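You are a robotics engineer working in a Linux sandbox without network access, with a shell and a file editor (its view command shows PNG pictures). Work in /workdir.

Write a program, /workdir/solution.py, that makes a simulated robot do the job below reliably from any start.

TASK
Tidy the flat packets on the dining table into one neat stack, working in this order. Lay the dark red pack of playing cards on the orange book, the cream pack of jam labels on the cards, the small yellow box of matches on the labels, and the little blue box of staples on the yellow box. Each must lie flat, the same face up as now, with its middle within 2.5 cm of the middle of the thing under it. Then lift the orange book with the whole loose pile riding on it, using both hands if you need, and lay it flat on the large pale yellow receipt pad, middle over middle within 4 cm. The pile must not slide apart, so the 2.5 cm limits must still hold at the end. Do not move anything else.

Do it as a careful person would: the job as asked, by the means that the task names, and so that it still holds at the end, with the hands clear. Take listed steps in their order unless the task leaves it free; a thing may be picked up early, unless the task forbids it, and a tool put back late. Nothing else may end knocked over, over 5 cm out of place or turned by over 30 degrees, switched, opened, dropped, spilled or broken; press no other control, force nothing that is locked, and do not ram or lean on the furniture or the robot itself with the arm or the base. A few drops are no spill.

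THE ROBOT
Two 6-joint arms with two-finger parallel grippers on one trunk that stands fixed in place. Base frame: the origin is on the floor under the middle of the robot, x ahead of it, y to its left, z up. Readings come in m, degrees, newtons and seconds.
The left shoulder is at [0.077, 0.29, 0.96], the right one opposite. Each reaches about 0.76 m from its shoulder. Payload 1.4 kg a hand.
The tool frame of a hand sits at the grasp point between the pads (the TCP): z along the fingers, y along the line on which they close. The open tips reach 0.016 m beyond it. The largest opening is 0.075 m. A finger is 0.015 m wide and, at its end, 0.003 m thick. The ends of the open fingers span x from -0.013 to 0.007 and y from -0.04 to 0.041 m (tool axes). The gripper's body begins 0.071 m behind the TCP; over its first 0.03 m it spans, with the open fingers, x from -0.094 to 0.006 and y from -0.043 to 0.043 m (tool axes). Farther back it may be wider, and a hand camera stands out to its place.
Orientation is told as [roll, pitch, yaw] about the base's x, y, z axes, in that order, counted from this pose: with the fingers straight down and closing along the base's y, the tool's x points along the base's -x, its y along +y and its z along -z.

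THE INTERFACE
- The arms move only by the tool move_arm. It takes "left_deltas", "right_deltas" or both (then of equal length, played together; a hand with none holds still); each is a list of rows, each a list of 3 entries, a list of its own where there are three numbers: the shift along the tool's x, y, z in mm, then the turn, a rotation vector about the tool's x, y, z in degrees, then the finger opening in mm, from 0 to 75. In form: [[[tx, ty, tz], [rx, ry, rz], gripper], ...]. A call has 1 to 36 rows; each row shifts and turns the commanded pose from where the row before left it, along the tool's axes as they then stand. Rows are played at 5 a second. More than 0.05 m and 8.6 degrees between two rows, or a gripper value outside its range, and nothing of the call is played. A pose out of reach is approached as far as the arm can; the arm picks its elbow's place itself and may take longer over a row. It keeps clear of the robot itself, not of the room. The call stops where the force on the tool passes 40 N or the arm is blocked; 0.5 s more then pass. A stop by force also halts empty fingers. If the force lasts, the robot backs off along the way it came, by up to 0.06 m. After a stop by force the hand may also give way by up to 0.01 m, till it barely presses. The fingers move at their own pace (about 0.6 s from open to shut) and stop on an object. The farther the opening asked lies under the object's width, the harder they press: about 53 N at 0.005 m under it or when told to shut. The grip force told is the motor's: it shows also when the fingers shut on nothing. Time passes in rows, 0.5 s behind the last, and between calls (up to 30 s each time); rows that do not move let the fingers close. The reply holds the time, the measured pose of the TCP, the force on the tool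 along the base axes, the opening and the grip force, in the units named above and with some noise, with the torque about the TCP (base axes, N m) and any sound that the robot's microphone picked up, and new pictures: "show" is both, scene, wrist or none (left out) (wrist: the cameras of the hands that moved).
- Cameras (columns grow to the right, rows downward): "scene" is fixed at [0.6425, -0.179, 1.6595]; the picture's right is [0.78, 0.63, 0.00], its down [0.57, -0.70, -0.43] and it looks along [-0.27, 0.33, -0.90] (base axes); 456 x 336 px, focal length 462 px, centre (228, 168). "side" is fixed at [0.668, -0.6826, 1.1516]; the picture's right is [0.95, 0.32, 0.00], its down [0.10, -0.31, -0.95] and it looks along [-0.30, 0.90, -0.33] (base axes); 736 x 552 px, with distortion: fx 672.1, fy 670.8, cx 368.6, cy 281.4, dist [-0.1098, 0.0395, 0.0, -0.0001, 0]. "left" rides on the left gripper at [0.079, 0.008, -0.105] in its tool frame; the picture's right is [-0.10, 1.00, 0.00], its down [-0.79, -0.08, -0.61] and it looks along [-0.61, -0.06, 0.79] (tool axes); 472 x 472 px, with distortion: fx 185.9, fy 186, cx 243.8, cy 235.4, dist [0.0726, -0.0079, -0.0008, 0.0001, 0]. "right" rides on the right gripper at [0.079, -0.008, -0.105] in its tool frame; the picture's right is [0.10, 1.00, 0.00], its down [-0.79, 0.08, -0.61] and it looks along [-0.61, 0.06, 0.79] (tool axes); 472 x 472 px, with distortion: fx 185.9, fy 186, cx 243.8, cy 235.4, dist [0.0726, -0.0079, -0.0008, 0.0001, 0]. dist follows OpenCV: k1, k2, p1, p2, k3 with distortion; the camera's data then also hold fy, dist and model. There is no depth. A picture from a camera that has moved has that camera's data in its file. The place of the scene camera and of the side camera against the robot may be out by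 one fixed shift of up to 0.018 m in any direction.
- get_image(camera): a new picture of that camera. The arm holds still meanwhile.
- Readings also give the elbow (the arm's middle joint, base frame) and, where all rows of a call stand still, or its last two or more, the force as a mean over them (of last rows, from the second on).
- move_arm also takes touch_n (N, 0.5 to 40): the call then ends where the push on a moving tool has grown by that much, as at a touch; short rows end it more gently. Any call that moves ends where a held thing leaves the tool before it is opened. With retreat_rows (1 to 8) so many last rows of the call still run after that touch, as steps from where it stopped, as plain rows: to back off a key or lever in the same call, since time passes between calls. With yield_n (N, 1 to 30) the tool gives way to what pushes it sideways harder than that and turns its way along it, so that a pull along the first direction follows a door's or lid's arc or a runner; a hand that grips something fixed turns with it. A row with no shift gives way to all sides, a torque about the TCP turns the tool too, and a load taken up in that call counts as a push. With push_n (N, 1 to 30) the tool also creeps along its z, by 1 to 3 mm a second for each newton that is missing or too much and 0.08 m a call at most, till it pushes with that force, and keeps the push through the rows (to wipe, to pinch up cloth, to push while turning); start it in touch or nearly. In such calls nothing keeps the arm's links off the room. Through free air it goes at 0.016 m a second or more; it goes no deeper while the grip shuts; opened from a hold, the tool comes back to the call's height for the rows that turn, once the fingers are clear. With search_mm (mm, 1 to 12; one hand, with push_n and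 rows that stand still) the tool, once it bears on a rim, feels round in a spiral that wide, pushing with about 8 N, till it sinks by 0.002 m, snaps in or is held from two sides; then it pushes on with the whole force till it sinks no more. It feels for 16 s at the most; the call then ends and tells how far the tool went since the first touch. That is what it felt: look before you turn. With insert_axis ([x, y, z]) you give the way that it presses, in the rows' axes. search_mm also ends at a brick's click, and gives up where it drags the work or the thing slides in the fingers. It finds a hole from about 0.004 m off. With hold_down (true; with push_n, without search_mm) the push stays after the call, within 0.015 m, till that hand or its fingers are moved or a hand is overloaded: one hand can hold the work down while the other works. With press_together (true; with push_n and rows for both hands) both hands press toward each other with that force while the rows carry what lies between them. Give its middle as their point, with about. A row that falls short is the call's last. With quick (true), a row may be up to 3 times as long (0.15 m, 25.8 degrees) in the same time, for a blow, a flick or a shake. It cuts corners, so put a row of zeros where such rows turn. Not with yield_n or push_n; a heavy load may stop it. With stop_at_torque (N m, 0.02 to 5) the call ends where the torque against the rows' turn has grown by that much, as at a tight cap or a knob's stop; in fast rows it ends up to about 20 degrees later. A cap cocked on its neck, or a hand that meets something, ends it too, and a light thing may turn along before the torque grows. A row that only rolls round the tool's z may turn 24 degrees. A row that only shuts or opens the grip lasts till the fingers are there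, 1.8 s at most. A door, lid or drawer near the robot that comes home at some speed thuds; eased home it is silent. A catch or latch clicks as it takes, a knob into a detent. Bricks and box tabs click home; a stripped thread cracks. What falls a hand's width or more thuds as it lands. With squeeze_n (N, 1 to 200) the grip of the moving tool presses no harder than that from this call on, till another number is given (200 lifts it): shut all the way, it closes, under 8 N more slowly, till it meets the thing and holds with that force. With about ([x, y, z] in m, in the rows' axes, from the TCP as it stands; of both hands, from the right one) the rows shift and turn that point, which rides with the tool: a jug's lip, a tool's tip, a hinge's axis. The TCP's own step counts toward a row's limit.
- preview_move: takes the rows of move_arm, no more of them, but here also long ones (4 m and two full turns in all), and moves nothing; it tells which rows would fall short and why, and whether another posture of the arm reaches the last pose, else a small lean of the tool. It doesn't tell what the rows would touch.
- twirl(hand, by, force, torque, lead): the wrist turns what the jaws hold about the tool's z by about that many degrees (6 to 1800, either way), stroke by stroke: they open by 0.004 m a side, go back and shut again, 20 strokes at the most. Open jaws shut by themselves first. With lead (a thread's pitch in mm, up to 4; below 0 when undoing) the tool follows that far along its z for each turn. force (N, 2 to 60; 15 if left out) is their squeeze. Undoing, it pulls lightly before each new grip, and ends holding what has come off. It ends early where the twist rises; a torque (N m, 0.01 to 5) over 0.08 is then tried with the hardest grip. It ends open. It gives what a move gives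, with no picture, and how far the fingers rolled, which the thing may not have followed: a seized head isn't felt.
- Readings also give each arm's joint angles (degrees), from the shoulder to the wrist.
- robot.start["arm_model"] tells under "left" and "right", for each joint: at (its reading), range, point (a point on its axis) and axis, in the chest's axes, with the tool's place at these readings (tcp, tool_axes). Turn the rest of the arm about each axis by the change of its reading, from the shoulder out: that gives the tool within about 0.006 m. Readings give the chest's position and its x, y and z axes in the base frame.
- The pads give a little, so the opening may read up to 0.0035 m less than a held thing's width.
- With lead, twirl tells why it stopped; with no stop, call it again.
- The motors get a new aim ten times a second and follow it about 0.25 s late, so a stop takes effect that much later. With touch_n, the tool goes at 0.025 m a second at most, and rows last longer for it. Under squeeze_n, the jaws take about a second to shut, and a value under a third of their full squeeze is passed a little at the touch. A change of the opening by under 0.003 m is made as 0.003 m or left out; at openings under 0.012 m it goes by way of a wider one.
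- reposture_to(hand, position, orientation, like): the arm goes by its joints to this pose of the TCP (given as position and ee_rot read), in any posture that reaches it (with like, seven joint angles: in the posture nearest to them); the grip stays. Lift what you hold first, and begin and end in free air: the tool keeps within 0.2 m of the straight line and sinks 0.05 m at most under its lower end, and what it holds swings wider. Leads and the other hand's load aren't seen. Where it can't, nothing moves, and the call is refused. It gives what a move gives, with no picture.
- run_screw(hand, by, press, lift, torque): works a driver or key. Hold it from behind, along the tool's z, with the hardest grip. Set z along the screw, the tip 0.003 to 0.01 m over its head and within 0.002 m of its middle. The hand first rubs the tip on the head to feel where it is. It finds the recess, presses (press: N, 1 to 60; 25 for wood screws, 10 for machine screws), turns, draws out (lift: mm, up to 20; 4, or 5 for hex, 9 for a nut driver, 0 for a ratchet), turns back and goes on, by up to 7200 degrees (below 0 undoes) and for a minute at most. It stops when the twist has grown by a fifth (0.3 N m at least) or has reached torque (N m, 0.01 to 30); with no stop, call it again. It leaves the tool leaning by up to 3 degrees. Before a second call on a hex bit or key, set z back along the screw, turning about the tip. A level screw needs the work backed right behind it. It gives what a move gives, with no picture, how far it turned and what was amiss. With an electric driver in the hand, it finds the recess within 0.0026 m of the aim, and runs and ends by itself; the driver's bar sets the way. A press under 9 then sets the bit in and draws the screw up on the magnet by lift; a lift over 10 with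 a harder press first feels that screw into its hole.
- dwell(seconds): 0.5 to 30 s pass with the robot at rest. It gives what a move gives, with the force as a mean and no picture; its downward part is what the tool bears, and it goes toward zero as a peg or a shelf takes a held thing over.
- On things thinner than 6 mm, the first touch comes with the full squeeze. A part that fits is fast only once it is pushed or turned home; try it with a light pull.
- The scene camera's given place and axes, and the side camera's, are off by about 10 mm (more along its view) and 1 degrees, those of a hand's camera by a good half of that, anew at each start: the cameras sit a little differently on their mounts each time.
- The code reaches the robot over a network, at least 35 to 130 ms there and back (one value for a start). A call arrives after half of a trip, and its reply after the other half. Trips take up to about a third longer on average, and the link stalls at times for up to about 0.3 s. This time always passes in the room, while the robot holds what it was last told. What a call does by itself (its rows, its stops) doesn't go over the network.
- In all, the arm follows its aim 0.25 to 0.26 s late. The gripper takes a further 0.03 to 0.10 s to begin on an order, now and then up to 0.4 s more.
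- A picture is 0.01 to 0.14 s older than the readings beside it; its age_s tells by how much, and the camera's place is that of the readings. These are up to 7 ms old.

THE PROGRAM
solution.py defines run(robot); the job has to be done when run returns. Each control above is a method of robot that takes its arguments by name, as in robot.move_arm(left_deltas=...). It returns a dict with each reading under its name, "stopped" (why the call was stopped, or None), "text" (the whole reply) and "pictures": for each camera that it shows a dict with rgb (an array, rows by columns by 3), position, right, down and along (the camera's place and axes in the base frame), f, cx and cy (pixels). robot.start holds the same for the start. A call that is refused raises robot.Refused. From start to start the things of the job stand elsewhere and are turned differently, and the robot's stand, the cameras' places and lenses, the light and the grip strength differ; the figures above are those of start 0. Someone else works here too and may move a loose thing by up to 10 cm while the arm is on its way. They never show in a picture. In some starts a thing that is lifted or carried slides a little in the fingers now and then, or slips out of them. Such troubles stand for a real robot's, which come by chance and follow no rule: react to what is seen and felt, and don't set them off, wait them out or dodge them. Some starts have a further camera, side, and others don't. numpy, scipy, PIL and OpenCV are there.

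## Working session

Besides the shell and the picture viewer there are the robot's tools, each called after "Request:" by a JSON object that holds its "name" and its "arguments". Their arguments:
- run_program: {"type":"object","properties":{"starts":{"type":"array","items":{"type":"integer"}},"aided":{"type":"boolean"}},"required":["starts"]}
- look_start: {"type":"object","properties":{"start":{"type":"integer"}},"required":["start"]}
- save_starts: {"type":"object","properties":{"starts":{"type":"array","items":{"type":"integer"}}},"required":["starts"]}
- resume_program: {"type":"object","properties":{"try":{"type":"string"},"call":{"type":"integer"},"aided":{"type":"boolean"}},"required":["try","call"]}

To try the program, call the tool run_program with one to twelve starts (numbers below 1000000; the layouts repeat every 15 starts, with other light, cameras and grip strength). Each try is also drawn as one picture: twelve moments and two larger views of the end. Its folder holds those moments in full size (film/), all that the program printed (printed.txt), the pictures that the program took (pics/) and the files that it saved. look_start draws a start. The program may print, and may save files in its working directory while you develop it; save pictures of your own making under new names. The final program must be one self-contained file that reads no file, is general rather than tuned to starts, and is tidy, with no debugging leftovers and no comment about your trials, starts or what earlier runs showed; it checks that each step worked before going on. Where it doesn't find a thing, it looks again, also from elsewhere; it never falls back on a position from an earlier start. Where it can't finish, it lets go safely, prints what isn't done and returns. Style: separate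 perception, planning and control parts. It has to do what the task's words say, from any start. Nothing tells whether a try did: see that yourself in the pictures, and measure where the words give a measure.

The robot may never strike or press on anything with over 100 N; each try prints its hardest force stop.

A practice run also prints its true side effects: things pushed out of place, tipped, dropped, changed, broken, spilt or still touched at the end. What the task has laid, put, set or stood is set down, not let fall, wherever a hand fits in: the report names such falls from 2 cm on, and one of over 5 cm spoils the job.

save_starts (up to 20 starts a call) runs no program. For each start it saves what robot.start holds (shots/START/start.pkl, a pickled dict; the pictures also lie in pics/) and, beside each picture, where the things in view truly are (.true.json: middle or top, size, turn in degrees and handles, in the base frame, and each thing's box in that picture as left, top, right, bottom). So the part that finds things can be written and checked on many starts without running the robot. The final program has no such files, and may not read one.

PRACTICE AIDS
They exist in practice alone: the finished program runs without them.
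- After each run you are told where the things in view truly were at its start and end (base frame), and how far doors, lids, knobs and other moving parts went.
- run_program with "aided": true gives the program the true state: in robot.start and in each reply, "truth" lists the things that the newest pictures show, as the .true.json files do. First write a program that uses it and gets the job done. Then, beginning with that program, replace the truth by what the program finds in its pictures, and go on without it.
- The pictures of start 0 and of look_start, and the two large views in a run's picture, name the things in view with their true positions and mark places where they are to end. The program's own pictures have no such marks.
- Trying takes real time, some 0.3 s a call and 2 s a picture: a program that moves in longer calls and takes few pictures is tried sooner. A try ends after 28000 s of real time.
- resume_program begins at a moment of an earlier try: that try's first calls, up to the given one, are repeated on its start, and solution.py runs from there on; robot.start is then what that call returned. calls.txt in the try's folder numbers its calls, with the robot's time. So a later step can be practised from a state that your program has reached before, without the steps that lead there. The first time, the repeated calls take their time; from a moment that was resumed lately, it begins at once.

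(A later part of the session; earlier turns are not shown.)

```bash
cd /workdir/dev; wc -l src/*.py wrap.py; cat src/a_base.py src/b_perception.py
```

```text
  130 src/a_base.py
  379 src/b_perception.py
  144 src/b_scene.py
  143 src/c_arm.py
  237 src/d_plan.py
  234 src/e_hand.py
  346 src/f_job.py
   63 wrap.py
 1676 total
"""Stack four packets on the orange book, then lay the book with its pile on the receipt pad.

The file has four parts: geometry and the known things, perception, planning and control.
Lengths are in metres and angles in radians unless a name says otherwise.
"""
import copy
import functools
import itertools
import math
from dataclasses import dataclass, replace

import cv2
import numpy as np
from scipy.spatial.transform import Rotation

# ======================================================================================
# Geometry and the known things
# ======================================================================================

UP = np.array([0.0, 0.0, 1.0])
FINGERS_DOWN = np.diag([-1.0, 1.0, -1.0])
TABLE_Z = 0.75
SIDES = ("left", "right")
rad = math.radians


def turn(vector):
    """Rotation matrix (or matrices) of a rotation vector."""
    return Rotation.from_rotvec(vector).as_matrix()


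def turn_vector(matrix):
    return Rotation.from_matrix(matrix).as_rotvec()


def yawed(angle):
    return turn(np.multiply.outer(angle, UP))


def bearing(angle):
    return np.array([math.cos(angle), math.sin(angle), 0.0])


def wrap(angle, period=2 * math.pi):
    return (angle + period / 2) % period - period / 2


def flat_distance(a, b):
    return math.hypot(a[0] - b[0], a[1] - b[1])


def shrunk(vector, by):
    length = np.linalg.norm(vector)
    return vector * max(0.0, length - by) / (length + 1e-12)


@dataclass(frozen=True, eq=False)
class Pose:
    p: np.ndarray
    R: np.ndarray

    def __mul__(self, other):
        return Pose(self.p + self.R @ other.p, self.R @ other.R)

    def inverse(self):
        return Pose(-self.R.T @ self.p, self.R.T)

    def apply(self, points):
        return self.p + np.asarray(points) @ self.R.T

    def shifted(self, by):
        return Pose(self.p + by, self.R)

    def toward(self, other, part):
        swing = turn_vector(other.R @ self.R.T)
        return Pose(self.p + part * (other.p - self.p), turn(part * swing) @ self.R)

    def angle_to(self, other):
        return float(np.linalg.norm(turn_vector(other.R @ self.R.T)))

    @property
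    def yaw(self):
        return math.atan2(self.R[1, 0], self.R[0, 0])

    @property
    def tilt(self):
        return math.acos(min(1.0, self.R[2, 2]))


def lying(centre, yaw):
    return Pose(np.array(centre, float), yawed(yaw))


@dataclass(frozen=True)
class Thing:
    """A box of known size (length, width, thickness) and colour in neutral light."""
    name: str
    size: tuple
    colour: tuple
    plain_sides: bool = True

    @property
    def half(self):
        return np.array(self.size) / 2

    @property
    def thickness(self):
        return self.size[2]


CARDS = Thing("pack of playing cards", (0.090, 0.060, 0.016), (170, 72, 74))
LABELS = Thing("pack of jam labels", (0.080, 0.060, 0.008), (222, 214, 188))
MATCHES = Thing("box of matches", (0.070, 0.050, 0.020), (228, 196, 76))
STAPLES = Thing("box of staples", (0.060, 0.035, 0.015), (86, 136, 150))
BOOK = Thing("orange book", (0.200, 0.150, 0.036), (220, 150, 50), plain_sides=False)
PAD = Thing("receipt pad", (0.190, 0.100, 0.012), (220, 203, 110))
BINDER = Thing("red display book", (0.320, 0.233, 0.033), (226, 44, 42), plain_sides=False)
LAPTOP = Thing("laptop", (0.350, 0.234, 0.030), (48, 47, 47), plain_sides=False)
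LOWER_BOOK = Thing("book under the orange one", (0.200, 0.150, 0.040), (140, 100, 60), plain_sides=False)
CREAM_BOOK = Thing("book under the pad", (0.220, 0.150, 0.040), (222, 214, 188), plain_sides=False)
PACKETS = (CARDS, LABELS, MATCHES, STAPLES)
PILE = (BOOK, *PACKETS)
THINGS = (BOOK, PAD, CREAM_BOOK, BINDER, LOWER_BOOK, LAPTOP, *PACKETS)
LIES_ON = {BOOK: LOWER_BOOK, PAD: CREAM_BOOK, CREAM_BOOK: BINDER}


class Setback(Exception):
    """A step did not work out; the job may still go on from what is seen next."""


# ======================================================================================
# Perception
# ======================================================================================

SURE, RECOGNISED, PLAUSIBLE = 1.6, 1.25, 1.1  # qualities of a sighting
CORNER_SIGNS = np.array([[x, y, z] for x in (-1, 1) for y in (-1, 1) for z in (-1, 1)], float)

# Outline of one finger as its hand camera sees it: tool axes, y counted from the pad's face.
FINGER_OUTLINE = np.array([[-0.0370, 0.0, -0.0300], [-0.0072, 0.0, 0.0133], [0.0058, 0.0, 0.0145],
                           [0.0067, 0.0025, 0.0139], [0.0087, 0.0061, -0.0154], [0.0087, 0.0206, -0.0500]])
FINGER_ROOT = np.array([[0.009, 0.028, -0.070], [0.009, 0.0, -0.070], [-0.094, 0.0, -0.070]])
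HAND_BODY = CORNER_SIGNS * [0.050, 0.055, 0.045] + [-0.044, 0.0, -0.115]


def to_lab(rgb):
    return cv2.cvtColor(np.asarray(rgb, np.float32) / 255, cv2.COLOR_RGB2LAB)


def tint(lab):
    """Colour with most of the shading taken out."""
    return np.concatenate([lab[..., :1] * 0.15, lab[..., 1:] * 100 / (lab[..., :1] + 30)], -1)


@functools.lru_cache(maxsize=32)
def likeness_table(colour):
    """For 64 levels a channel: how much a colour looks like `colour` in shade or in strong light."""
    levels = np.arange(64) * 4 + 1.5
    cube = tint(to_lab(np.stack(np.meshgrid(levels, levels, levels, indexing="ij"), -1).reshape(-1, 1, 3)))[:, 0]
    best = np.zeros(len(cube), np.float32)
    for gain in np.geomspace(0.35, 1.8, 24):
        shade = tint(to_lab(np.minimum(np.multiply(colour, gain), 255).reshape(1, 1, 3)))[0, 0]
        gap = np.square(cube - shade).sum(1) / 11.0 ** 2 + (math.log(gain) / 0.9) ** 4
        best = np.maximum(best, 1 / (1 + gap ** 1.5))
    return best.reshape(64, 64, 64)


class View:
    """One picture, freed of its distortion, with the pose of its camera (x right, y down, z along)."""

    def __init__(self, picture):
        rgb = np.ascontiguousarray(picture["rgb"], np.uint8)
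        self.shape = rgb.shape[:2]
        self.f, self.centre = float(picture["f"]), np.array([picture["cx"], picture["cy"]], float)
        self.usable = np.ones(self.shape, np.uint8)
        if picture.get("dist") is not None:
            lens, pinhole = (np.array([[self.f, 0, picture["cx"]], [0, fy, picture["cy"]], [0, 0, 1]])
                             for fy in (picture.get("fy", self.f), self.f))
            maps = cv2.initUndistortRectifyMap(lens, np.array(picture["dist"], float), None, pinhole,
                                               self.shape[::-1], cv2.CV_32FC1)
            rgb = cv2.remap(rgb, *maps, cv2.INTER_CUBIC, borderMode=cv2.BORDER_REPLICATE)
            self.usable = cv2.remap(self.usable, *maps, cv2.INTER_NEAREST)
        self.usable = cv2.erode(self.usable, np.ones((7, 7)), borderValue=0)
        self.rgb, self.lab = rgb, to_lab(rgb)
        axes = Rotation.from_matrix(np.column_stack([picture[k] for k in ("right", "down", "along")]))
        self.camera = Pose(np.array(picture["position"], float), axes.as_matrix())

        smooth = cv2.GaussianBlur(self.lab, (0, 0), 0.8)
        self.gx, self.gy = (cv2.Sobel(smooth, -1, dx, 1 - dx) / 8 for dx in (1, 0))
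        xx, yy, xy = (cv2.GaussianBlur((a * b).sum(2), (0, 0), 0.8)
                      for a, b in ((self.gx, self.gx), (self.gy, self.gy), (self.gx, self.gy)))
        energy = xx + yy
        floor = max(1.0, 2.5 * float(np.percentile(energy, 20)))
        self.edges = np.dstack([xx - yy, 2 * xy]) / (energy + floor)[..., None]
        self.roughness = np.linalg.norm(self.edges, axis=2)
        self.noise = floor
        self.bodies = []

    def pixels(self, in_camera):
        return in_camera[..., :2] / np.maximum(in_camera[..., 2:], 1e-3) * self.f + self.centre

    def project(self, points):
        return self.pixels((points - self.camera.p) @ self.camera.R)

    def index(self, pixels):
        """Flat indices of pixels; those outside the picture land on its unusable border."""
        column = np.clip(pixels[..., 0] + 0.5, 0, self.shape[1] - 1).astype(np.intp)
        return np.clip(pixels[..., 1] + 0.5, 0, self.shape[0] - 1).astype(np.intp) * self.shape[1] + column

    def shadow_of(self, points, margin):
        """Mask of the convex body spanned by the points."""
        local = (points - self.camera.p) @ self.camera.R
        local[:, 2] = np.maximum(local[:, 2], 0.01)
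        mask = np.zeros(self.shape, np.uint8)
        cv2.fillConvexPoly(mask, cv2.convexHull(np.rint(self.pixels(local)).astype(np.int32)), 1)
        return cv2.dilate(mask, np.ones((2 * margin + 1,) * 2))

    def usable_without(self, bodies, margin=2):
        usable = self.usable.copy()
        for points in bodies:
            usable[self.shadow_of(points, margin) > 0] = 0
        return usable

    def likeness(self, colour):
        levels = cv2.medianBlur(self.rgb, 3) >> 2
        return likeness_table(tuple(colour))[levels[..., 0], levels[..., 1], levels[..., 2]]

    def spread_edges(self, blur):
        """Edge directions (as double angles), widened so that a coarse search still meets them."""
        return cv2.GaussianBlur(self.edges, (0, 0), blur) * max(1.0, math.hypot(blur, 1.6) / 2.0)

    def nearest_edges(self, pixels, normals, reach):
        """Offset along each normal to the strongest edge within reach, and how clear that edge is."""
        steps = np.arange(-reach, reach + 0.01, 0.25)
        x, y = np.moveaxis(pixels[:, None] + steps[:, None] * normals[:, None], -1, 0).astype(np.float32)
        gx, gy = (cv2.remap(g, x, y, cv2.INTER_LINEAR) for g in (self.gx, self.gy))
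        nx, ny = normals[:, 0, None, None], normals[:, 1, None, None]
        across, along = np.square(gx * nx + gy * ny).sum(2), np.square(gx * ny - gy * nx).sum(2)
        peak = (across[:, 1:-1] >= across[:, :-2]) & (across[:, 1:-1] > across[:, 2:])
        clear = peak * (across / (across + 3 * along + self.noise))[:, 1:-1]
        merit = clear * across[:, 1:-1] ** 0.2 * np.exp(-0.5 * (steps[1:-1] / reach * 1.5) ** 2)
        row, at = np.arange(len(pixels)), merit.argmax(1)
        left, middle, right = (across[row, at + k] for k in range(3))
        shift = np.clip(0.5 * (left - right) / np.minimum(left - 2 * middle + right, -1e-9), -0.5, 0.5)
        return steps[at + 1] + 0.25 * shift, clear[row, at]


def snap_to_edges(view, outline, sigma, usable, reaches=(3.0, 2.5, 2.0, 1.5, 1.5), start=None):
    """Robust fit of parameters with zero-mean priors `sigma`, so that an outline lies on the edges.

    outline(x) gives points and their directions in the camera's frame, and the points' weights.
    Returns the parameters and the share of the outline that found an edge.
    """
    x, support = np.zeros(len(sigma)) if start is None else start, 0.0
    for reach in reaches:
        points, directions, weights = outline(x)
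        pixels = view.pixels(points)
        normals = np.cross(points, directions)[:, :2]
        normals /= np.linalg.norm(normals, axis=1, keepdims=True) + 1e-12
        weights = weights * usable.ravel()[view.index(pixels)]
        offsets, clear = view.nearest_edges(pixels, normals, reach)
        slope = np.column_stack([((view.pixels(outline(x + 1e-5 * unit)[0]) - pixels) * normals).sum(1) / 1e-5
                                 for unit in np.eye(len(x))])
        step = np.zeros(len(x))
        for scale in (reach, reach / 2, reach / 3):
            miss = offsets - slope @ step
            trust = weights * clear ** 2 / (1 + (miss / scale) ** 2) ** 2
            step = np.linalg.solve(slope.T @ (slope * trust[:, None]) + np.diag(1 / sigma ** 2),
                                   slope.T @ (trust * offsets) - x / sigma ** 2)
        x = x + step
        support = float(weights @ (clear * (abs(offsets - slope @ step) < 1.0)) / (weights.sum() + 1e-9))
    return x, support


def squared_up(view, usable, doubt=rad(4)):
    """The camera's axes, corrected so that the room's straight edges run along the base's axes.

    Returns the axes and their remaining uncertainty.
    """
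    finder = cv2.createLineSegmentDetector(cv2.LSD_REFINE_STD, 0.8, 0.6)
    channels = np.clip(view.lab * [2.55, 2, 2] + [0, 88, 88], 0, 255).astype(np.uint8)
    found = [finder.detect(channel)[0] for channel in cv2.split(channels)]
    lines = np.vstack([np.zeros((0, 4))] + [f[:, 0] for f in found if f is not None])
    ends = lines.reshape(-1, 2, 2)
    length = np.linalg.norm(ends[:, 0] - ends[:, 1], axis=1)
    keep = length > 14
    for part in (0.1, 0.5, 0.9):
        keep &= usable.ravel()[view.index(ends[:, 0] * part + ends[:, 1] * (1 - part))] > 0
    if keep.sum() < 8:
        return view.camera.R, doubt
    length = length[keep]
    rays = np.dstack([(ends[keep] - view.centre) / view.f, np.ones((len(length), 2))]) @ view.camera.R.T
    rays /= np.linalg.norm(rays, axis=2, keepdims=True)
    planes, middles = np.cross(rays[:, 0], rays[:, 1]), rays.sum(1)
    planes /= np.linalg.norm(planes, axis=1, keepdims=True)
    middles /= np.linalg.norm(middles, axis=1, keepdims=True)

    steps = np.linspace(-2.25 * doubt, 2.25 * doubt, 13)
    trials = turn(np.stack(np.meshgrid(steps, steps, steps), -1).reshape(-1, 3))
    misses = abs(np.einsum("tij,nj->tni", trials, planes)).min(2)
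    fix = trials[(np.exp(-0.5 * (misses / rad(1.2)) ** 2) @ length).argmax()]
    row = np.arange(len(length))
    for k in range(15):
        fixed = planes @ fix.T
        lever = np.sqrt(np.maximum(1 - (middles @ fix.T) ** 2, 0.02))
        axis = abs(fixed / lever).argmin(1)
        miss = (fixed / lever)[row, axis]
        slope = np.cross(fixed, np.eye(3)[axis]) / lever[row, axis, None]
        sigma = rad(0.15) + 0.25 / length + rad(1.0) * 0.6 ** k
        trust = 1 / sigma ** 2 / (1 + (miss / sigma / 1.5) ** 2) ** 2
        normal = slope.T @ (slope * trust[:, None]) + np.eye(3) / doubt ** 2
        fix = turn(np.linalg.solve(normal, -slope.T @ (trust * miss) - turn_vector(fix) / doubt ** 2)) @ fix
    return fix @ view.camera.R, 1 / math.sqrt(np.linalg.eigvalsh(normal)[0])


def finger_points(outline, opening):
    return [(outline + [0, opening / 2, 0]) * [1, side, 1] for side in (1, -1)]


def gripper_bodies(tool, opening):
    """Convex pieces of the hand that its own camera sees."""
    tips = finger_points(FINGER_OUTLINE[:5], opening)
    roots = finger_points(np.vstack([FINGER_OUTLINE[[0, 4, 5]], FINGER_ROOT]), opening)
    return [tool.apply(points) for points in tips + roots + [HAND_BODY]]


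def calibrate_mount(view, mount, opening):
    """The pose of a hand camera in its tool frame, from where the fingers show; and the fit's support."""
    points, directions = [], []
    for finger in finger_points(FINGER_OUTLINE, opening):
        for a, b, count in zip(finger, finger[1:], (14, 4, 2, 7, 10)):
            points.append(a + np.outer((np.arange(count) + 0.5) / count, b - a))
            directions.append(np.tile(b - a, (count, 1)))
    points, directions = np.vstack(points), np.vstack(directions)

    def moved(x):
        return Pose(mount.p + x[:3], turn(x[3:]) @ mount.R)

    def outline(x):
        camera = moved(x)
        return (points - camera.p) @ camera.R, directions @ camera.R, np.ones(len(points))

    steps = np.arange(-0.0195, 0.02, 0.0015)
    shifts = np.stack(np.meshgrid(steps, steps, steps), -1).reshape(-1, 3)
    local = (points - mount.p - shifts[:, None]) @ mount.R
    wanted = double_angle(np.cross(*outline(np.zeros(6))[:2])[:, :2])
    met = view.spread_edges(1.0).reshape(-1, 2)[view.index(view.pixels(local))]
    start = np.r_[shifts[(met * wanted).sum((1, 2)).argmax()], 0, 0, 0]
    x, support = snap_to_edges(view, outline, np.repeat([0.006, rad(0.4)], 3), view.usable, start=start)
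    return moved(x), support


def double_angle(normals):
    a, b = normals[..., 0], normals[..., 1]
    return np.stack([a * a - b * b, 2 * a * b], -1) / (a * a + b * b + 1e-18)[..., None]


class BoxModel:
    """Sample points of a thing: along its edges, on its top beside the lettering, and around it."""

    def __init__(self, thing, count):
        self.thing, half = thing, thing.half
        spacing = 4 * (half[0] + half[1]) / count
        points, axes, faces = [], [], []
        for axis in range(3):
            u, v = (axis + 1) % 3, (axis + 2) % 3
            number = max(1, round(2 * half[axis] / spacing))
            for su, sv in ((1, 1), (1, -1), (-1, 1), (-1, -1)):
                signs = np.zeros(3)
                signs[[u, v]] = su, sv
                for part in (np.arange(number) + 0.5) / number * 2 - 1:
                    points.append((signs + 0.94 * part * np.eye(3)[axis]) * half)
                    axes.append(axis)
                    faces.append([su * np.eye(3)[u], sv * np.eye(3)[v]])
        self.points, self.directions, self.faces = np.array(points), np.eye(3)[axes], np.array(faces)
        self.on_top = self.faces[..., 2].max(1) > 0
        rim = np.array([[a, b] for a in np.linspace(-1, 1, 7) for b in np.linspace(-1, 1, 5)
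                        if max(abs(a), abs(b)) == 1])
        inner = np.vstack([rim * (1 - 0.2 * half[1] / half[:2]), rim[::2] * [0.65, 0.55]])
        self.top = np.c_[inner, np.ones(len(inner))] * half

    def edges(self, centres, axes):
        """For poses in the camera's frame: edge points, their directions and their weights."""
        points = centres[:, None] + self.points @ axes.swapaxes(1, 2)
        directions = self.directions @ axes.swapaxes(1, 2)
        eye = -np.einsum("hi,hij->hj", centres, axes)
        limits = abs(self.faces) @ self.thing.half
        first, second = (eye @ self.faces[:, k].T > limits[:, k] for k in (0, 1))
        border = first ^ second
        if self.thing.plain_sides:
            return points, directions, border + 0.35 * (first & second), border
        return points, directions, (first | second) * np.where(self.on_top, 1.0, 0.35), border


box_model = functools.lru_cache(maxsize=None)(BoxModel)


@dataclass
class Sighting:
    pose: Pose
    score: float
    support: float
    fill: float
    seen: float

    @property
    def quality(self):
        return self.support + self.score


class Finder:
    """Looks for one thing in one view, leaving out what the given bodies hide."""

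    def __init__(self, view, thing, hidden=()):
        self.view, self.thing = view, thing
        self.usable = view.usable_without(hidden)
        self.likeness = view.likeness(thing.colour)
        self.random = np.random.default_rng(0)
        self.spread = functools.lru_cache(maxsize=None)(lambda blur: view.spread_edges(blur).reshape(-1, 2))

    def measure(self, centres, axes, blur):
        """Scores of many poses, with the colour match of their tops and the share in view."""
        view, model = self.view, box_model(self.thing, 36)
        usable, likeness = self.usable.ravel(), self.likeness.ravel()
        centres, axes = (centres - view.camera.p) @ view.camera.R, view.camera.R.T @ axes
        points, directions, weights, border = model.edges(centres, axes)
        pixels = view.pixels(points)
        at = view.index(pixels)
        planes = np.cross(points, directions)
        normals = planes[..., :2] / (np.linalg.norm(planes[..., :2], axis=2, keepdims=True) + 1e-12)
        shown = weights * usable[at]
        seen = shown.sum(1) / (weights.sum(1) + 1e-9)
        edge = ((self.spread(blur)[at] * double_angle(normals)).sum(2) * shown).sum(1) / (shown.sum(1) + 3)

        outward = -np.sign(np.einsum("hni,hi->hn", planes, centres))[..., None] * normals
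        around = view.index(pixels + outward * (2 + blur))
        counted = border * usable[around]
        ring = (likeness[around] * counted).sum(1) / (counted.sum(1) + 1e-9)

        top = view.index(view.pixels(centres[:, None] + model.top @ axes.swapaxes(1, 2)))
        counted = usable[top] * (np.einsum("hi,hi->h", centres, axes[..., 2]) < -1.5 * self.thing.half[2])[:, None]
        fill = (likeness[top] * counted).sum(1) / (counted.sum(1) + 1.0)
        rough = (view.roughness.ravel()[top] * counted).sum(1) / (counted.sum(1) + 1e-9)
        score = (edge + 0.7 * fill - 0.3 * ring - 0.3 * rough) * np.minimum(1, 0.4 + seen)
        return score, fill, seen

    def share_seen(self, pose):
        return float(self.measure(pose.p[None], pose.R[None], 1.0)[2][0])

    def metres_per_pixel(self, point):
        return max(0.05, float((point - self.view.camera.p) @ self.view.camera.R[:, 2])) / self.view.f

    def search(self, middle, extent, height_doubt, yaw=None, yaw_doubt=math.pi / 2, count=4):
        """Sightings of the thing lying flat within `extent` (x, y) of `middle`, the best first."""
        step = max(self.thing.size[1] / 12, 1.5 * self.metres_per_pixel(middle))
        step = min(step, max(extent) / 2)
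        blur = float(np.clip(round(0.6 * step / self.metres_per_pixel(middle)), 1, 5))
        offsets = [np.arange(-int(e / step), int(e / step) + 1) * step for e in extent]
        spots = middle + np.stack(np.meshgrid(*offsets, [0.0]), -1).reshape(-1, 3)
        probes = np.array([[a, b, 0] for a in (-0.6, 0, 0.6) for b in (-0.6, 0, 0.6)]) * self.thing.half[1]
        at = self.view.index(self.view.project(spots[:, None] + probes + self.thing.half * UP))
        shown = self.usable.ravel()[at]
        match = (self.likeness.ravel()[at] * shown).sum(1) / (shown.sum(1) + 0.5)
        spots = spots[np.argsort(-match)[:min(1200, int((match > 0.2).sum()))]]
        if not len(spots):
            return []
        turns = int(math.ceil(yaw_doubt / rad(7.5)))
        yaws = (yaw or 0.0) + np.arange(-turns, turns + (yaw_doubt < math.pi / 2)) * yaw_doubt / turns
        scores = np.array([self.measure(spots, np.tile(yawed(a), (len(spots), 1, 1)), blur)[0] for a in yaws])
        sightings = []
        for _ in range(count):
            k, i = np.unravel_index(scores.argmax(), scores.shape)
            if scores[k, i] < 0.15:
                break
            near = np.linalg.norm(spots - spots[i], axis=1) < 0.3 * self.thing.size[1]
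            scores[np.outer(abs(wrap(yaws - yaws[k], math.pi)) < rad(25), near)] = -1
            sightings.append(self.refine(lying(spots[i], yaws[k]), step, rad(5), height_doubt))
        return sorted(sightings, key=lambda s: -s.quality)

    def refine(self, pose, doubt, yaw_doubt, height_doubt, tilt_doubt=1e-4):
        """The best pose near a guess: a shrinking random search, then a fit to the edges."""
        ray = pose.p + self.thing.half * UP - self.view.camera.p
        lift = ray / ray[2] if abs(ray[2]) > 0.3 * np.linalg.norm(ray) else UP
        moves = np.array([[1, 0, 0], [0, 1, 0], lift])
        sigma = np.array([doubt, doubt, height_doubt, tilt_doubt, tilt_doubt, yaw_doubt])

        def posed(x):
            return pose.p + x[..., :3] @ moves, turn(x[..., 3:]) @ pose.R

        mean, spread = np.zeros(6), np.diag(sigma ** 2)
        coarse = np.clip(0.5 * max(doubt, 0.3 * height_doubt) / self.metres_per_pixel(pose.p), 1, 5)
        for blur in np.rint(np.geomspace(coarse, 0.7, 7)):
            trials = np.vstack([mean, self.random.multivariate_normal(mean, spread, 300, method="eigh")])
            score = self.measure(*posed(trials), float(blur))[0] - 0.004 * np.square(trials / sigma).sum(1)
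            elite = trials[np.argsort(-score)[:25]]
            mean, spread = elite[:10].mean(0), 1.3 * np.cov(elite.T) + np.diag((0.03 * sigma) ** 2)

        camera, model = self.view.camera, box_model(self.thing, 110)

        def outline(x):
            centre, axes = posed(x)
            parts = model.edges(((centre - camera.p) @ camera.R)[None], (camera.R.T @ axes)[None])
            return [part[0] for part in parts[:3]]

        x, support = snap_to_edges(self.view, outline, sigma * [3, 3, 1, 1, 1, 3], self.usable, start=mean)
        centre, axes = posed(x)
        score, fill, seen = (float(v[0]) for v in self.measure(centre[None], axes[None], 1.0))
        return Sighting(Pose(centre, axes), score, support, fill, seen)
```

```bash
cd /workdir/dev; cat src/b_scene.py src/c_arm.py
```

```text
def rest_height(thing):
    """The height of a thing's middle before anything is moved."""
    under = LIES_ON.get(thing)
    return (rest_height(under) + under.half[2] if under else TABLE_Z) + thing.half[2]


def alike(thing, a, b):
    return flat_distance(a.p, b.p) < 0.35 * thing.size[1] and abs(wrap(a.yaw - b.yaw, math.pi)) < rad(12)


class Scene:
    """Where the things are believed to lie. Their heights follow from what they lie on."""

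    def __init__(self):
        self.poses = {}
        self.last_seen = {}
        self.refuted = []
        self.blocked = []
        self.table = None

    def top(self, thing):
        return self.poses[thing].p[2] + thing.half[2]

    def bottom(self, thing):
        return self.poses[thing].p[2] - thing.half[2]

    def corners(self, thing):
        return self.poses[thing].apply(CORNER_SIGNS * thing.half)

    def is_over(self, point, thing, margin=0.0):
        local = self.poses[thing].inverse().apply(point)
        return bool((abs(local[:2]) < thing.half[:2] + margin).all())

    def lies_on(self, thing, base, within):
        return (thing in self.poses and base in self.poses and abs(self.bottom(thing) - self.top(base)) < 0.004
                and flat_distance(self.poses[thing].p, self.poses[base].p) < within)

    def riders(self, thing):
        """The packets that lie over a thing, the lowest first."""
        above = [t for t in PACKETS if t in self.poses and self.is_over(self.poses[t].p, thing, 0.01)
                 and self.poses[thing].inverse().apply(self.poses[t].p)[2] > thing.half[2]]
        return sorted(above, key=self.top)

    def move(self, thing, pose):
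        """Put a thing elsewhere, with the packets that lie on it."""
        if thing in self.poses and thing in PILE:
            motion = pose * self.poses[thing].inverse()
            for rider in self.riders(thing):
                self.poses[rider] = motion * self.poses[rider]
        self.poses[thing] = pose

    def forget(self, thing):
        self.last_seen[thing] = self.poses.pop(thing).p

    def distances(self, points, without=(), above=0.0):
        """How far points are from the table and from the things, taken as columns; only tops over `above` count."""
        nearest = points[..., 2] - (TABLE_Z if TABLE_Z > above else 0.0)
        for thing, pose in self.poses.items():
            if thing not in without and self.top(thing) > above:
                local = (points - pose.p) @ pose.R
                beyond = np.concatenate([abs(local[..., :2]), local[..., 2:]], -1) - thing.half
                apart = np.linalg.norm(np.maximum(beyond, 0), axis=-1) + np.minimum(beyond.max(-1), 0)
                nearest = np.minimum(nearest, apart)
        return nearest

    def finder(self, view, thing, height):
        covers = [self.corners(t) for t in self.poses
                  if t is not thing and self.poses[t].p[2] > height + thing.half[2]]
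        return Finder(view, thing, view.bodies + covers)

    def is_free(self, thing, pose):
        """Whether a packet could lie there without sinking into a book."""
        return not any(self.is_over(pose.p, t, 0.5 * thing.half[1]) and self.top(t) > pose.p[2] + 0.008
                       for t in self.poses if thing in PACKETS and t not in PILE)

    def candidates(self, views, thing, middle, extent):
        """Places within `extent` of `middle` where the views agree on the thing, as (merit, pose)."""
        finders = [self.finder(view, thing, middle[2]) for view in views]
        found = [s for finder in finders for s in finder.search(np.array(middle), extent, 0.005, count=3)]
        tried, ranked = [], []
        for guess in sorted(found, key=lambda s: -s.quality):
            pose = guess.pose
            if len(tried) == 5 or not self.is_free(thing, pose) or any(alike(thing, pose, p) for p in tried):
                continue
            tried.append(pose)
            pairs = [(f, f.refine(pose, 0.007, rad(2), 0.005)) for f in finders if f.share_seen(pose) > 0.35]
            if pairs:
                weights = np.array([s.seen ** 2 / f.metres_per_pixel(pose.p) for f, s in pairs]) + 1e-9
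                qualities = np.array([s.quality for _, s in pairs])
                shares = weights * np.maximum(qualities, 0.01) ** 4
                centre = np.average([s.pose.p for _, s in pairs], 0, shares)
                merit = weights @ qualities / (weights.sum() + 0.1 * weights.max())
                merit -= 0.3 * sum(t is thing and alike(thing, pose, p) for t, p in self.refuted)
                yaw = wrap(pairs[shares.argmax()][1].pose.yaw, math.pi)
                ranked.append((float(merit), lying([*centre[:2], middle[2]], yaw)))
        return ranked

    def grounds(self, thing):
        """Where to search for a thing, as (middle, extent)."""
        height = rest_height(thing)
        upper = next((t for t in LIES_ON if LIES_ON[t] is thing and t in self.poses), None)
        if upper and thing not in self.last_seen:
            return [([*self.poses[upper].p[:2], height], (0.1, 0.1))]
        if thing not in PACKETS:
            return [([0.58, 0.0, height], (0.16, 0.7 if thing is LAPTOP else 0.36))]
        grounds = [([0.44, 0.03, height], (0.17, 0.48))]
        if thing in self.last_seen:
            grounds += [([*pose.p[:2], self.top(t) + thing.half[2]], (t.half[0],) * 2) for t, pose in self.poses.items()
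                        if t is not thing and flat_distance(pose.p, self.last_seen[thing]) < t.half[0] + 0.15]
        return grounds

    def locate(self, views, thing):
        """Find a thing where it was or, failing that, wherever it could lie. Returns whether it was found."""
        options, known = [], self.poses.get(thing)
        if known:
            self.last_seen[thing] = known.p
            options = [(merit + 0.2, pose) for merit, pose in self.candidates(views, thing, known.p, (0.02, 0.02))]
            if self.riders(thing) or thing not in PILE:
                options.append((SURE, known))
        if max([merit for merit, _ in options], default=0.0) < SURE + 0.1:
            for middle, extent in self.grounds(thing):
                options += [(merit - 0.5 * flat_distance(pose.p, self.last_seen.get(thing, pose.p)), pose)
                            for merit, pose in self.candidates(views, thing, middle, extent)]
        merit, pose = max(options, key=lambda item: item[0], default=(0.0, None))
        if merit < PLAUSIBLE:
            self.poses.pop(thing, None)
        elif known and flat_distance(known.p, pose.p) < 0.012:
            self.move(thing, lying(pose.p, known.yaw + wrap(pose.yaw - known.yaw, math.pi)))
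        else:
            self.poses[thing] = pose
        return thing in self.poses

    def track(self, view, thing, reach):
        """The thing as a view shows it, within `reach` of where it is believed to be and turned much the same."""
        known = self.poses[thing]
        finder = self.finder(view, thing, known.p[2])
        best = finder.refine(known, 0.006, rad(2), 0.004)
        if best.quality < SURE + 0.2:
            others = finder.search(known.p, (reach, reach), 0.008, known.yaw, rad(6), count=2)
            best = max([best] + others, key=lambda s: s.quality - 4 * flat_distance(s.pose.p, known.p))
        best.pose = lying(best.pose.p, known.yaw + wrap(best.pose.yaw - known.yaw, math.pi))
        return best


# ======================================================================================
# Planning
# ======================================================================================

FULL_OPENING = 0.075
JOINT_STIFFNESS = np.array([75.0, 75.0, 80.0, 11.0, 11.0, 10.0])
WRIST_CENTRE = np.array([-0.0446, 0.0, -0.166])

# Balls (x, y, z, radius) in tool axes that fill a finger (y from its pad's face) and the rest of the hand.
FINGER_BALLS = np.array([[x, r, z, r] for z, r, ends in (
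    (0.014, 0.0015, (0.005, -0.010)), (0.005, 0.0025, (0.004, -0.013)), (-0.004, 0.0035, (0.003, -0.017)),
    (-0.013, 0.0050, (0.002, -0.021)), (-0.025, 0.0075, (0.000, -0.026)), (-0.040, 0.0105, (-0.003, -0.036)),
    (-0.060, 0.0130, (-0.005, -0.040, -0.075))) for x in ends])
HAND_BALLS = np.array([[x, y, -0.086, 0.015] for x in (-0.080, -0.044, -0.008) for y in (-0.033, 0.0, 0.033)]
                      + [[-0.0446, 0.0, -0.125, 0.033], [*WRIST_CENTRE, 0.038], [0.079, 0.0, -0.105, 0.022]])


def proper(matrix):
    return Rotation.from_matrix(matrix).as_matrix()


def finger_balls(opening):
    """The balls of the finger on the tool's +y side, then those of the other."""
    return np.vstack([(FINGER_BALLS + [0, opening / 2, 0, 0]) * [1, side, 1, 1] for side in (1, -1)])


class Chain:
    """Kinematics of one arm, for many postures at once. `low` and `high` keep the elbow and wrist bent."""

    def __init__(self, start, side):
        model = start["arm_model"][side]
        chest = Pose(np.array(start["chest position"]), proper(np.transpose(start["chest axes"])))
        limits = np.radians(model["range"])
        self.moving = limits[:, 1] > limits[:, 0]
        self.limits = limits[self.moving].T
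        self.low, self.high = self.limits + np.radians([[1, 1, 16, 1, 6, 1], [-1, -1, -1, -1, -6, -1]])
        self.rest = np.radians(model["at"])[self.moving]
        self.points = chest.apply(model["point"])[self.moving]
        axes = np.array(model["axis"])[self.moving] @ chest.R.T
        self.axes = axes / np.linalg.norm(axes, axis=1, keepdims=True)
        self.tool = chest * Pose(np.array(model["tcp"]), proper(np.transpose(model["tool_axes"])))

    def corrected(self, offsets, shift):
        """The same arm with its joints' zeros and its base moved."""
        chain = copy.copy(self)
        chain.rest, chain.points, chain.tool = self.rest - offsets, self.points + shift, self.tool.shifted(shift)
        return chain

    def forward(self, angles):
        """Tool positions and axes, and each joint's point and axis."""
        axes, origin = np.eye(3), np.zeros((len(angles), 3))
        points, directions = [], []
        for point, axis, angle in zip(self.points, self.axes, (angles - self.rest).T):
            points.append(origin + axes @ point)
            axes = axes @ turn(np.outer(angle, axis))
            directions.append(axes @ axis)
            origin = points[-1] - axes @ point
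        return origin + axes @ self.tool.p, axes @ self.tool.R, np.stack(points, 1), np.stack(directions, 1)

    def pose(self, angles):
        position, axes, _, _ = self.forward(angles[None])
        return Pose(position[0], axes[0])

    def sag(self, angles, weight, centre):
        """How far each joint gives under a weight that hangs at `centre` (tool axes)."""
        position, axes, points, directions = self.forward(angles)
        levers = (position + axes @ centre)[:, None] - points
        return -weight * np.cross(directions, levers)[..., 2] / JOINT_STIFFNESS

    def solve(self, positions, axes, seed=None, low=None, high=None, rounds=30):
        """Joint angles for tool poses; where a limit is in the way, the position goes before the axes.

        Returns the angles and by how much the positions and the axes are missed.
        """
        low, high = self.low if low is None else low, self.high if high is None else high
        angles = np.clip(np.broadcast_to(self.rest if seed is None else seed, (len(positions), 6)), low, high)
        for k in range(rounds + 1):
            position, now, points, directions = self.forward(angles)
            shift, swing = positions - position, turn_vector(axes @ now.swapaxes(1, 2))
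            if k == rounds or max(abs(shift).max(), 0.1 * abs(swing).max()) < 2e-5:
                break
            scale = 0.2 if k < 0.6 * rounds else 0.03
            miss = np.hstack([shift, scale * swing])[..., None]
            slopes = np.dstack([np.cross(directions, position[:, None] - points), scale * directions])
            free = np.ones(angles.shape, bool)
            for _ in range(2):
                used = slopes * free[..., None]
                step = np.linalg.solve(used @ used.swapaxes(1, 2) + (0.03 * scale) ** 2 * np.eye(6), used @ miss)[..., 0]
                free &= ~((angles <= low) & (step < 0) | (angles >= high) & (step > 0))
            step /= np.maximum(1, abs(step).max(1, keepdims=True) / 0.4)
            angles = np.clip(angles + step, low, high)
        return angles, np.linalg.norm(shift, axis=1), np.linalg.norm(swing, axis=1)

    def room(self, angles):
        """The least distance from a joint limit."""
        return np.minimum(angles - self.low, self.high - angles).min(1)

    def link_balls(self, angles):
        """Centres and radii of balls that fill the arm from the shoulder to the wrist."""
        points = self.forward(angles)[2]
        parts = np.linspace(0, 1, 5)[:, None]
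        centres = np.hstack([points[:, a, None] * (1 - parts) + points[:, a + 1, None] * parts for a in (1, 2)])
        return centres, np.full(centres.shape[1], 0.040)


class Calibration:
    """An arm's true kinematics: joint offsets and a base shift, fitted to the tool poses that its camera saw."""

    DOUBTS = np.repeat([rad(0.8), rad(2.5), 0.02], 3)

    def __init__(self, nominal):
        self.nominal = self.chain = nominal
        self.errors = np.zeros(9)
        ahead = nominal.rest * [0, 1, 1, 1, 1, 0]  # the readings of position are best in front of the shoulder
        self.positions, self.axes = [(ahead, nominal.pose(ahead).p)], []

    def learn(self, angles, position=None, axes=None):
        """Fit anew; what was seen last holds exactly near where it was seen, the rest only roughly."""
        for fixes, value in ((self.positions, position), (self.axes, axes)):
            if value is not None:
                fixes.append((angles, value))
        for _ in range(3):
            rows, values = [np.diag(1 / self.DOUBTS)], [-self.errors / self.DOUBTS]
            for fixes, rough in ((self.positions, 0.004), (self.axes, rad(0.5))):
                if fixes:
                    postures, seen = map(np.array, zip(*fixes))
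                    slopes, misses = self.compare(postures, seen)
                    sigmas = np.hypot(rough, 0.7 * np.linalg.norm(misses, axis=1))
                    sigmas[-1] = rough * np.clip(abs(postures[-1] - angles).max() / rad(40), 0.05, 1.0)
                    rows += list(slopes / sigmas[:, None, None])
                    values += list(misses / sigmas[:, None])
            self.errors = self.errors + np.linalg.lstsq(np.vstack(rows), np.concatenate(values), rcond=None)[0]
            self.chain = self.nominal.corrected(self.errors[:6], self.errors[6:])

    def compare(self, postures, seen):
        """How seen positions or axes change with the errors, and by how much the chain misses them."""
        position, axes, points, directions = self.chain.forward(postures)
        base = np.tile(np.eye(3), (len(postures), 1, 1))
        if seen.ndim == 2:
            return np.hstack([np.cross(directions, position[:, None] - points), base]).swapaxes(1, 2), seen - position
        return np.hstack([directions, 0 * base]).swapaxes(1, 2), turn_vector(seen @ axes.swapaxes(1, 2))
```

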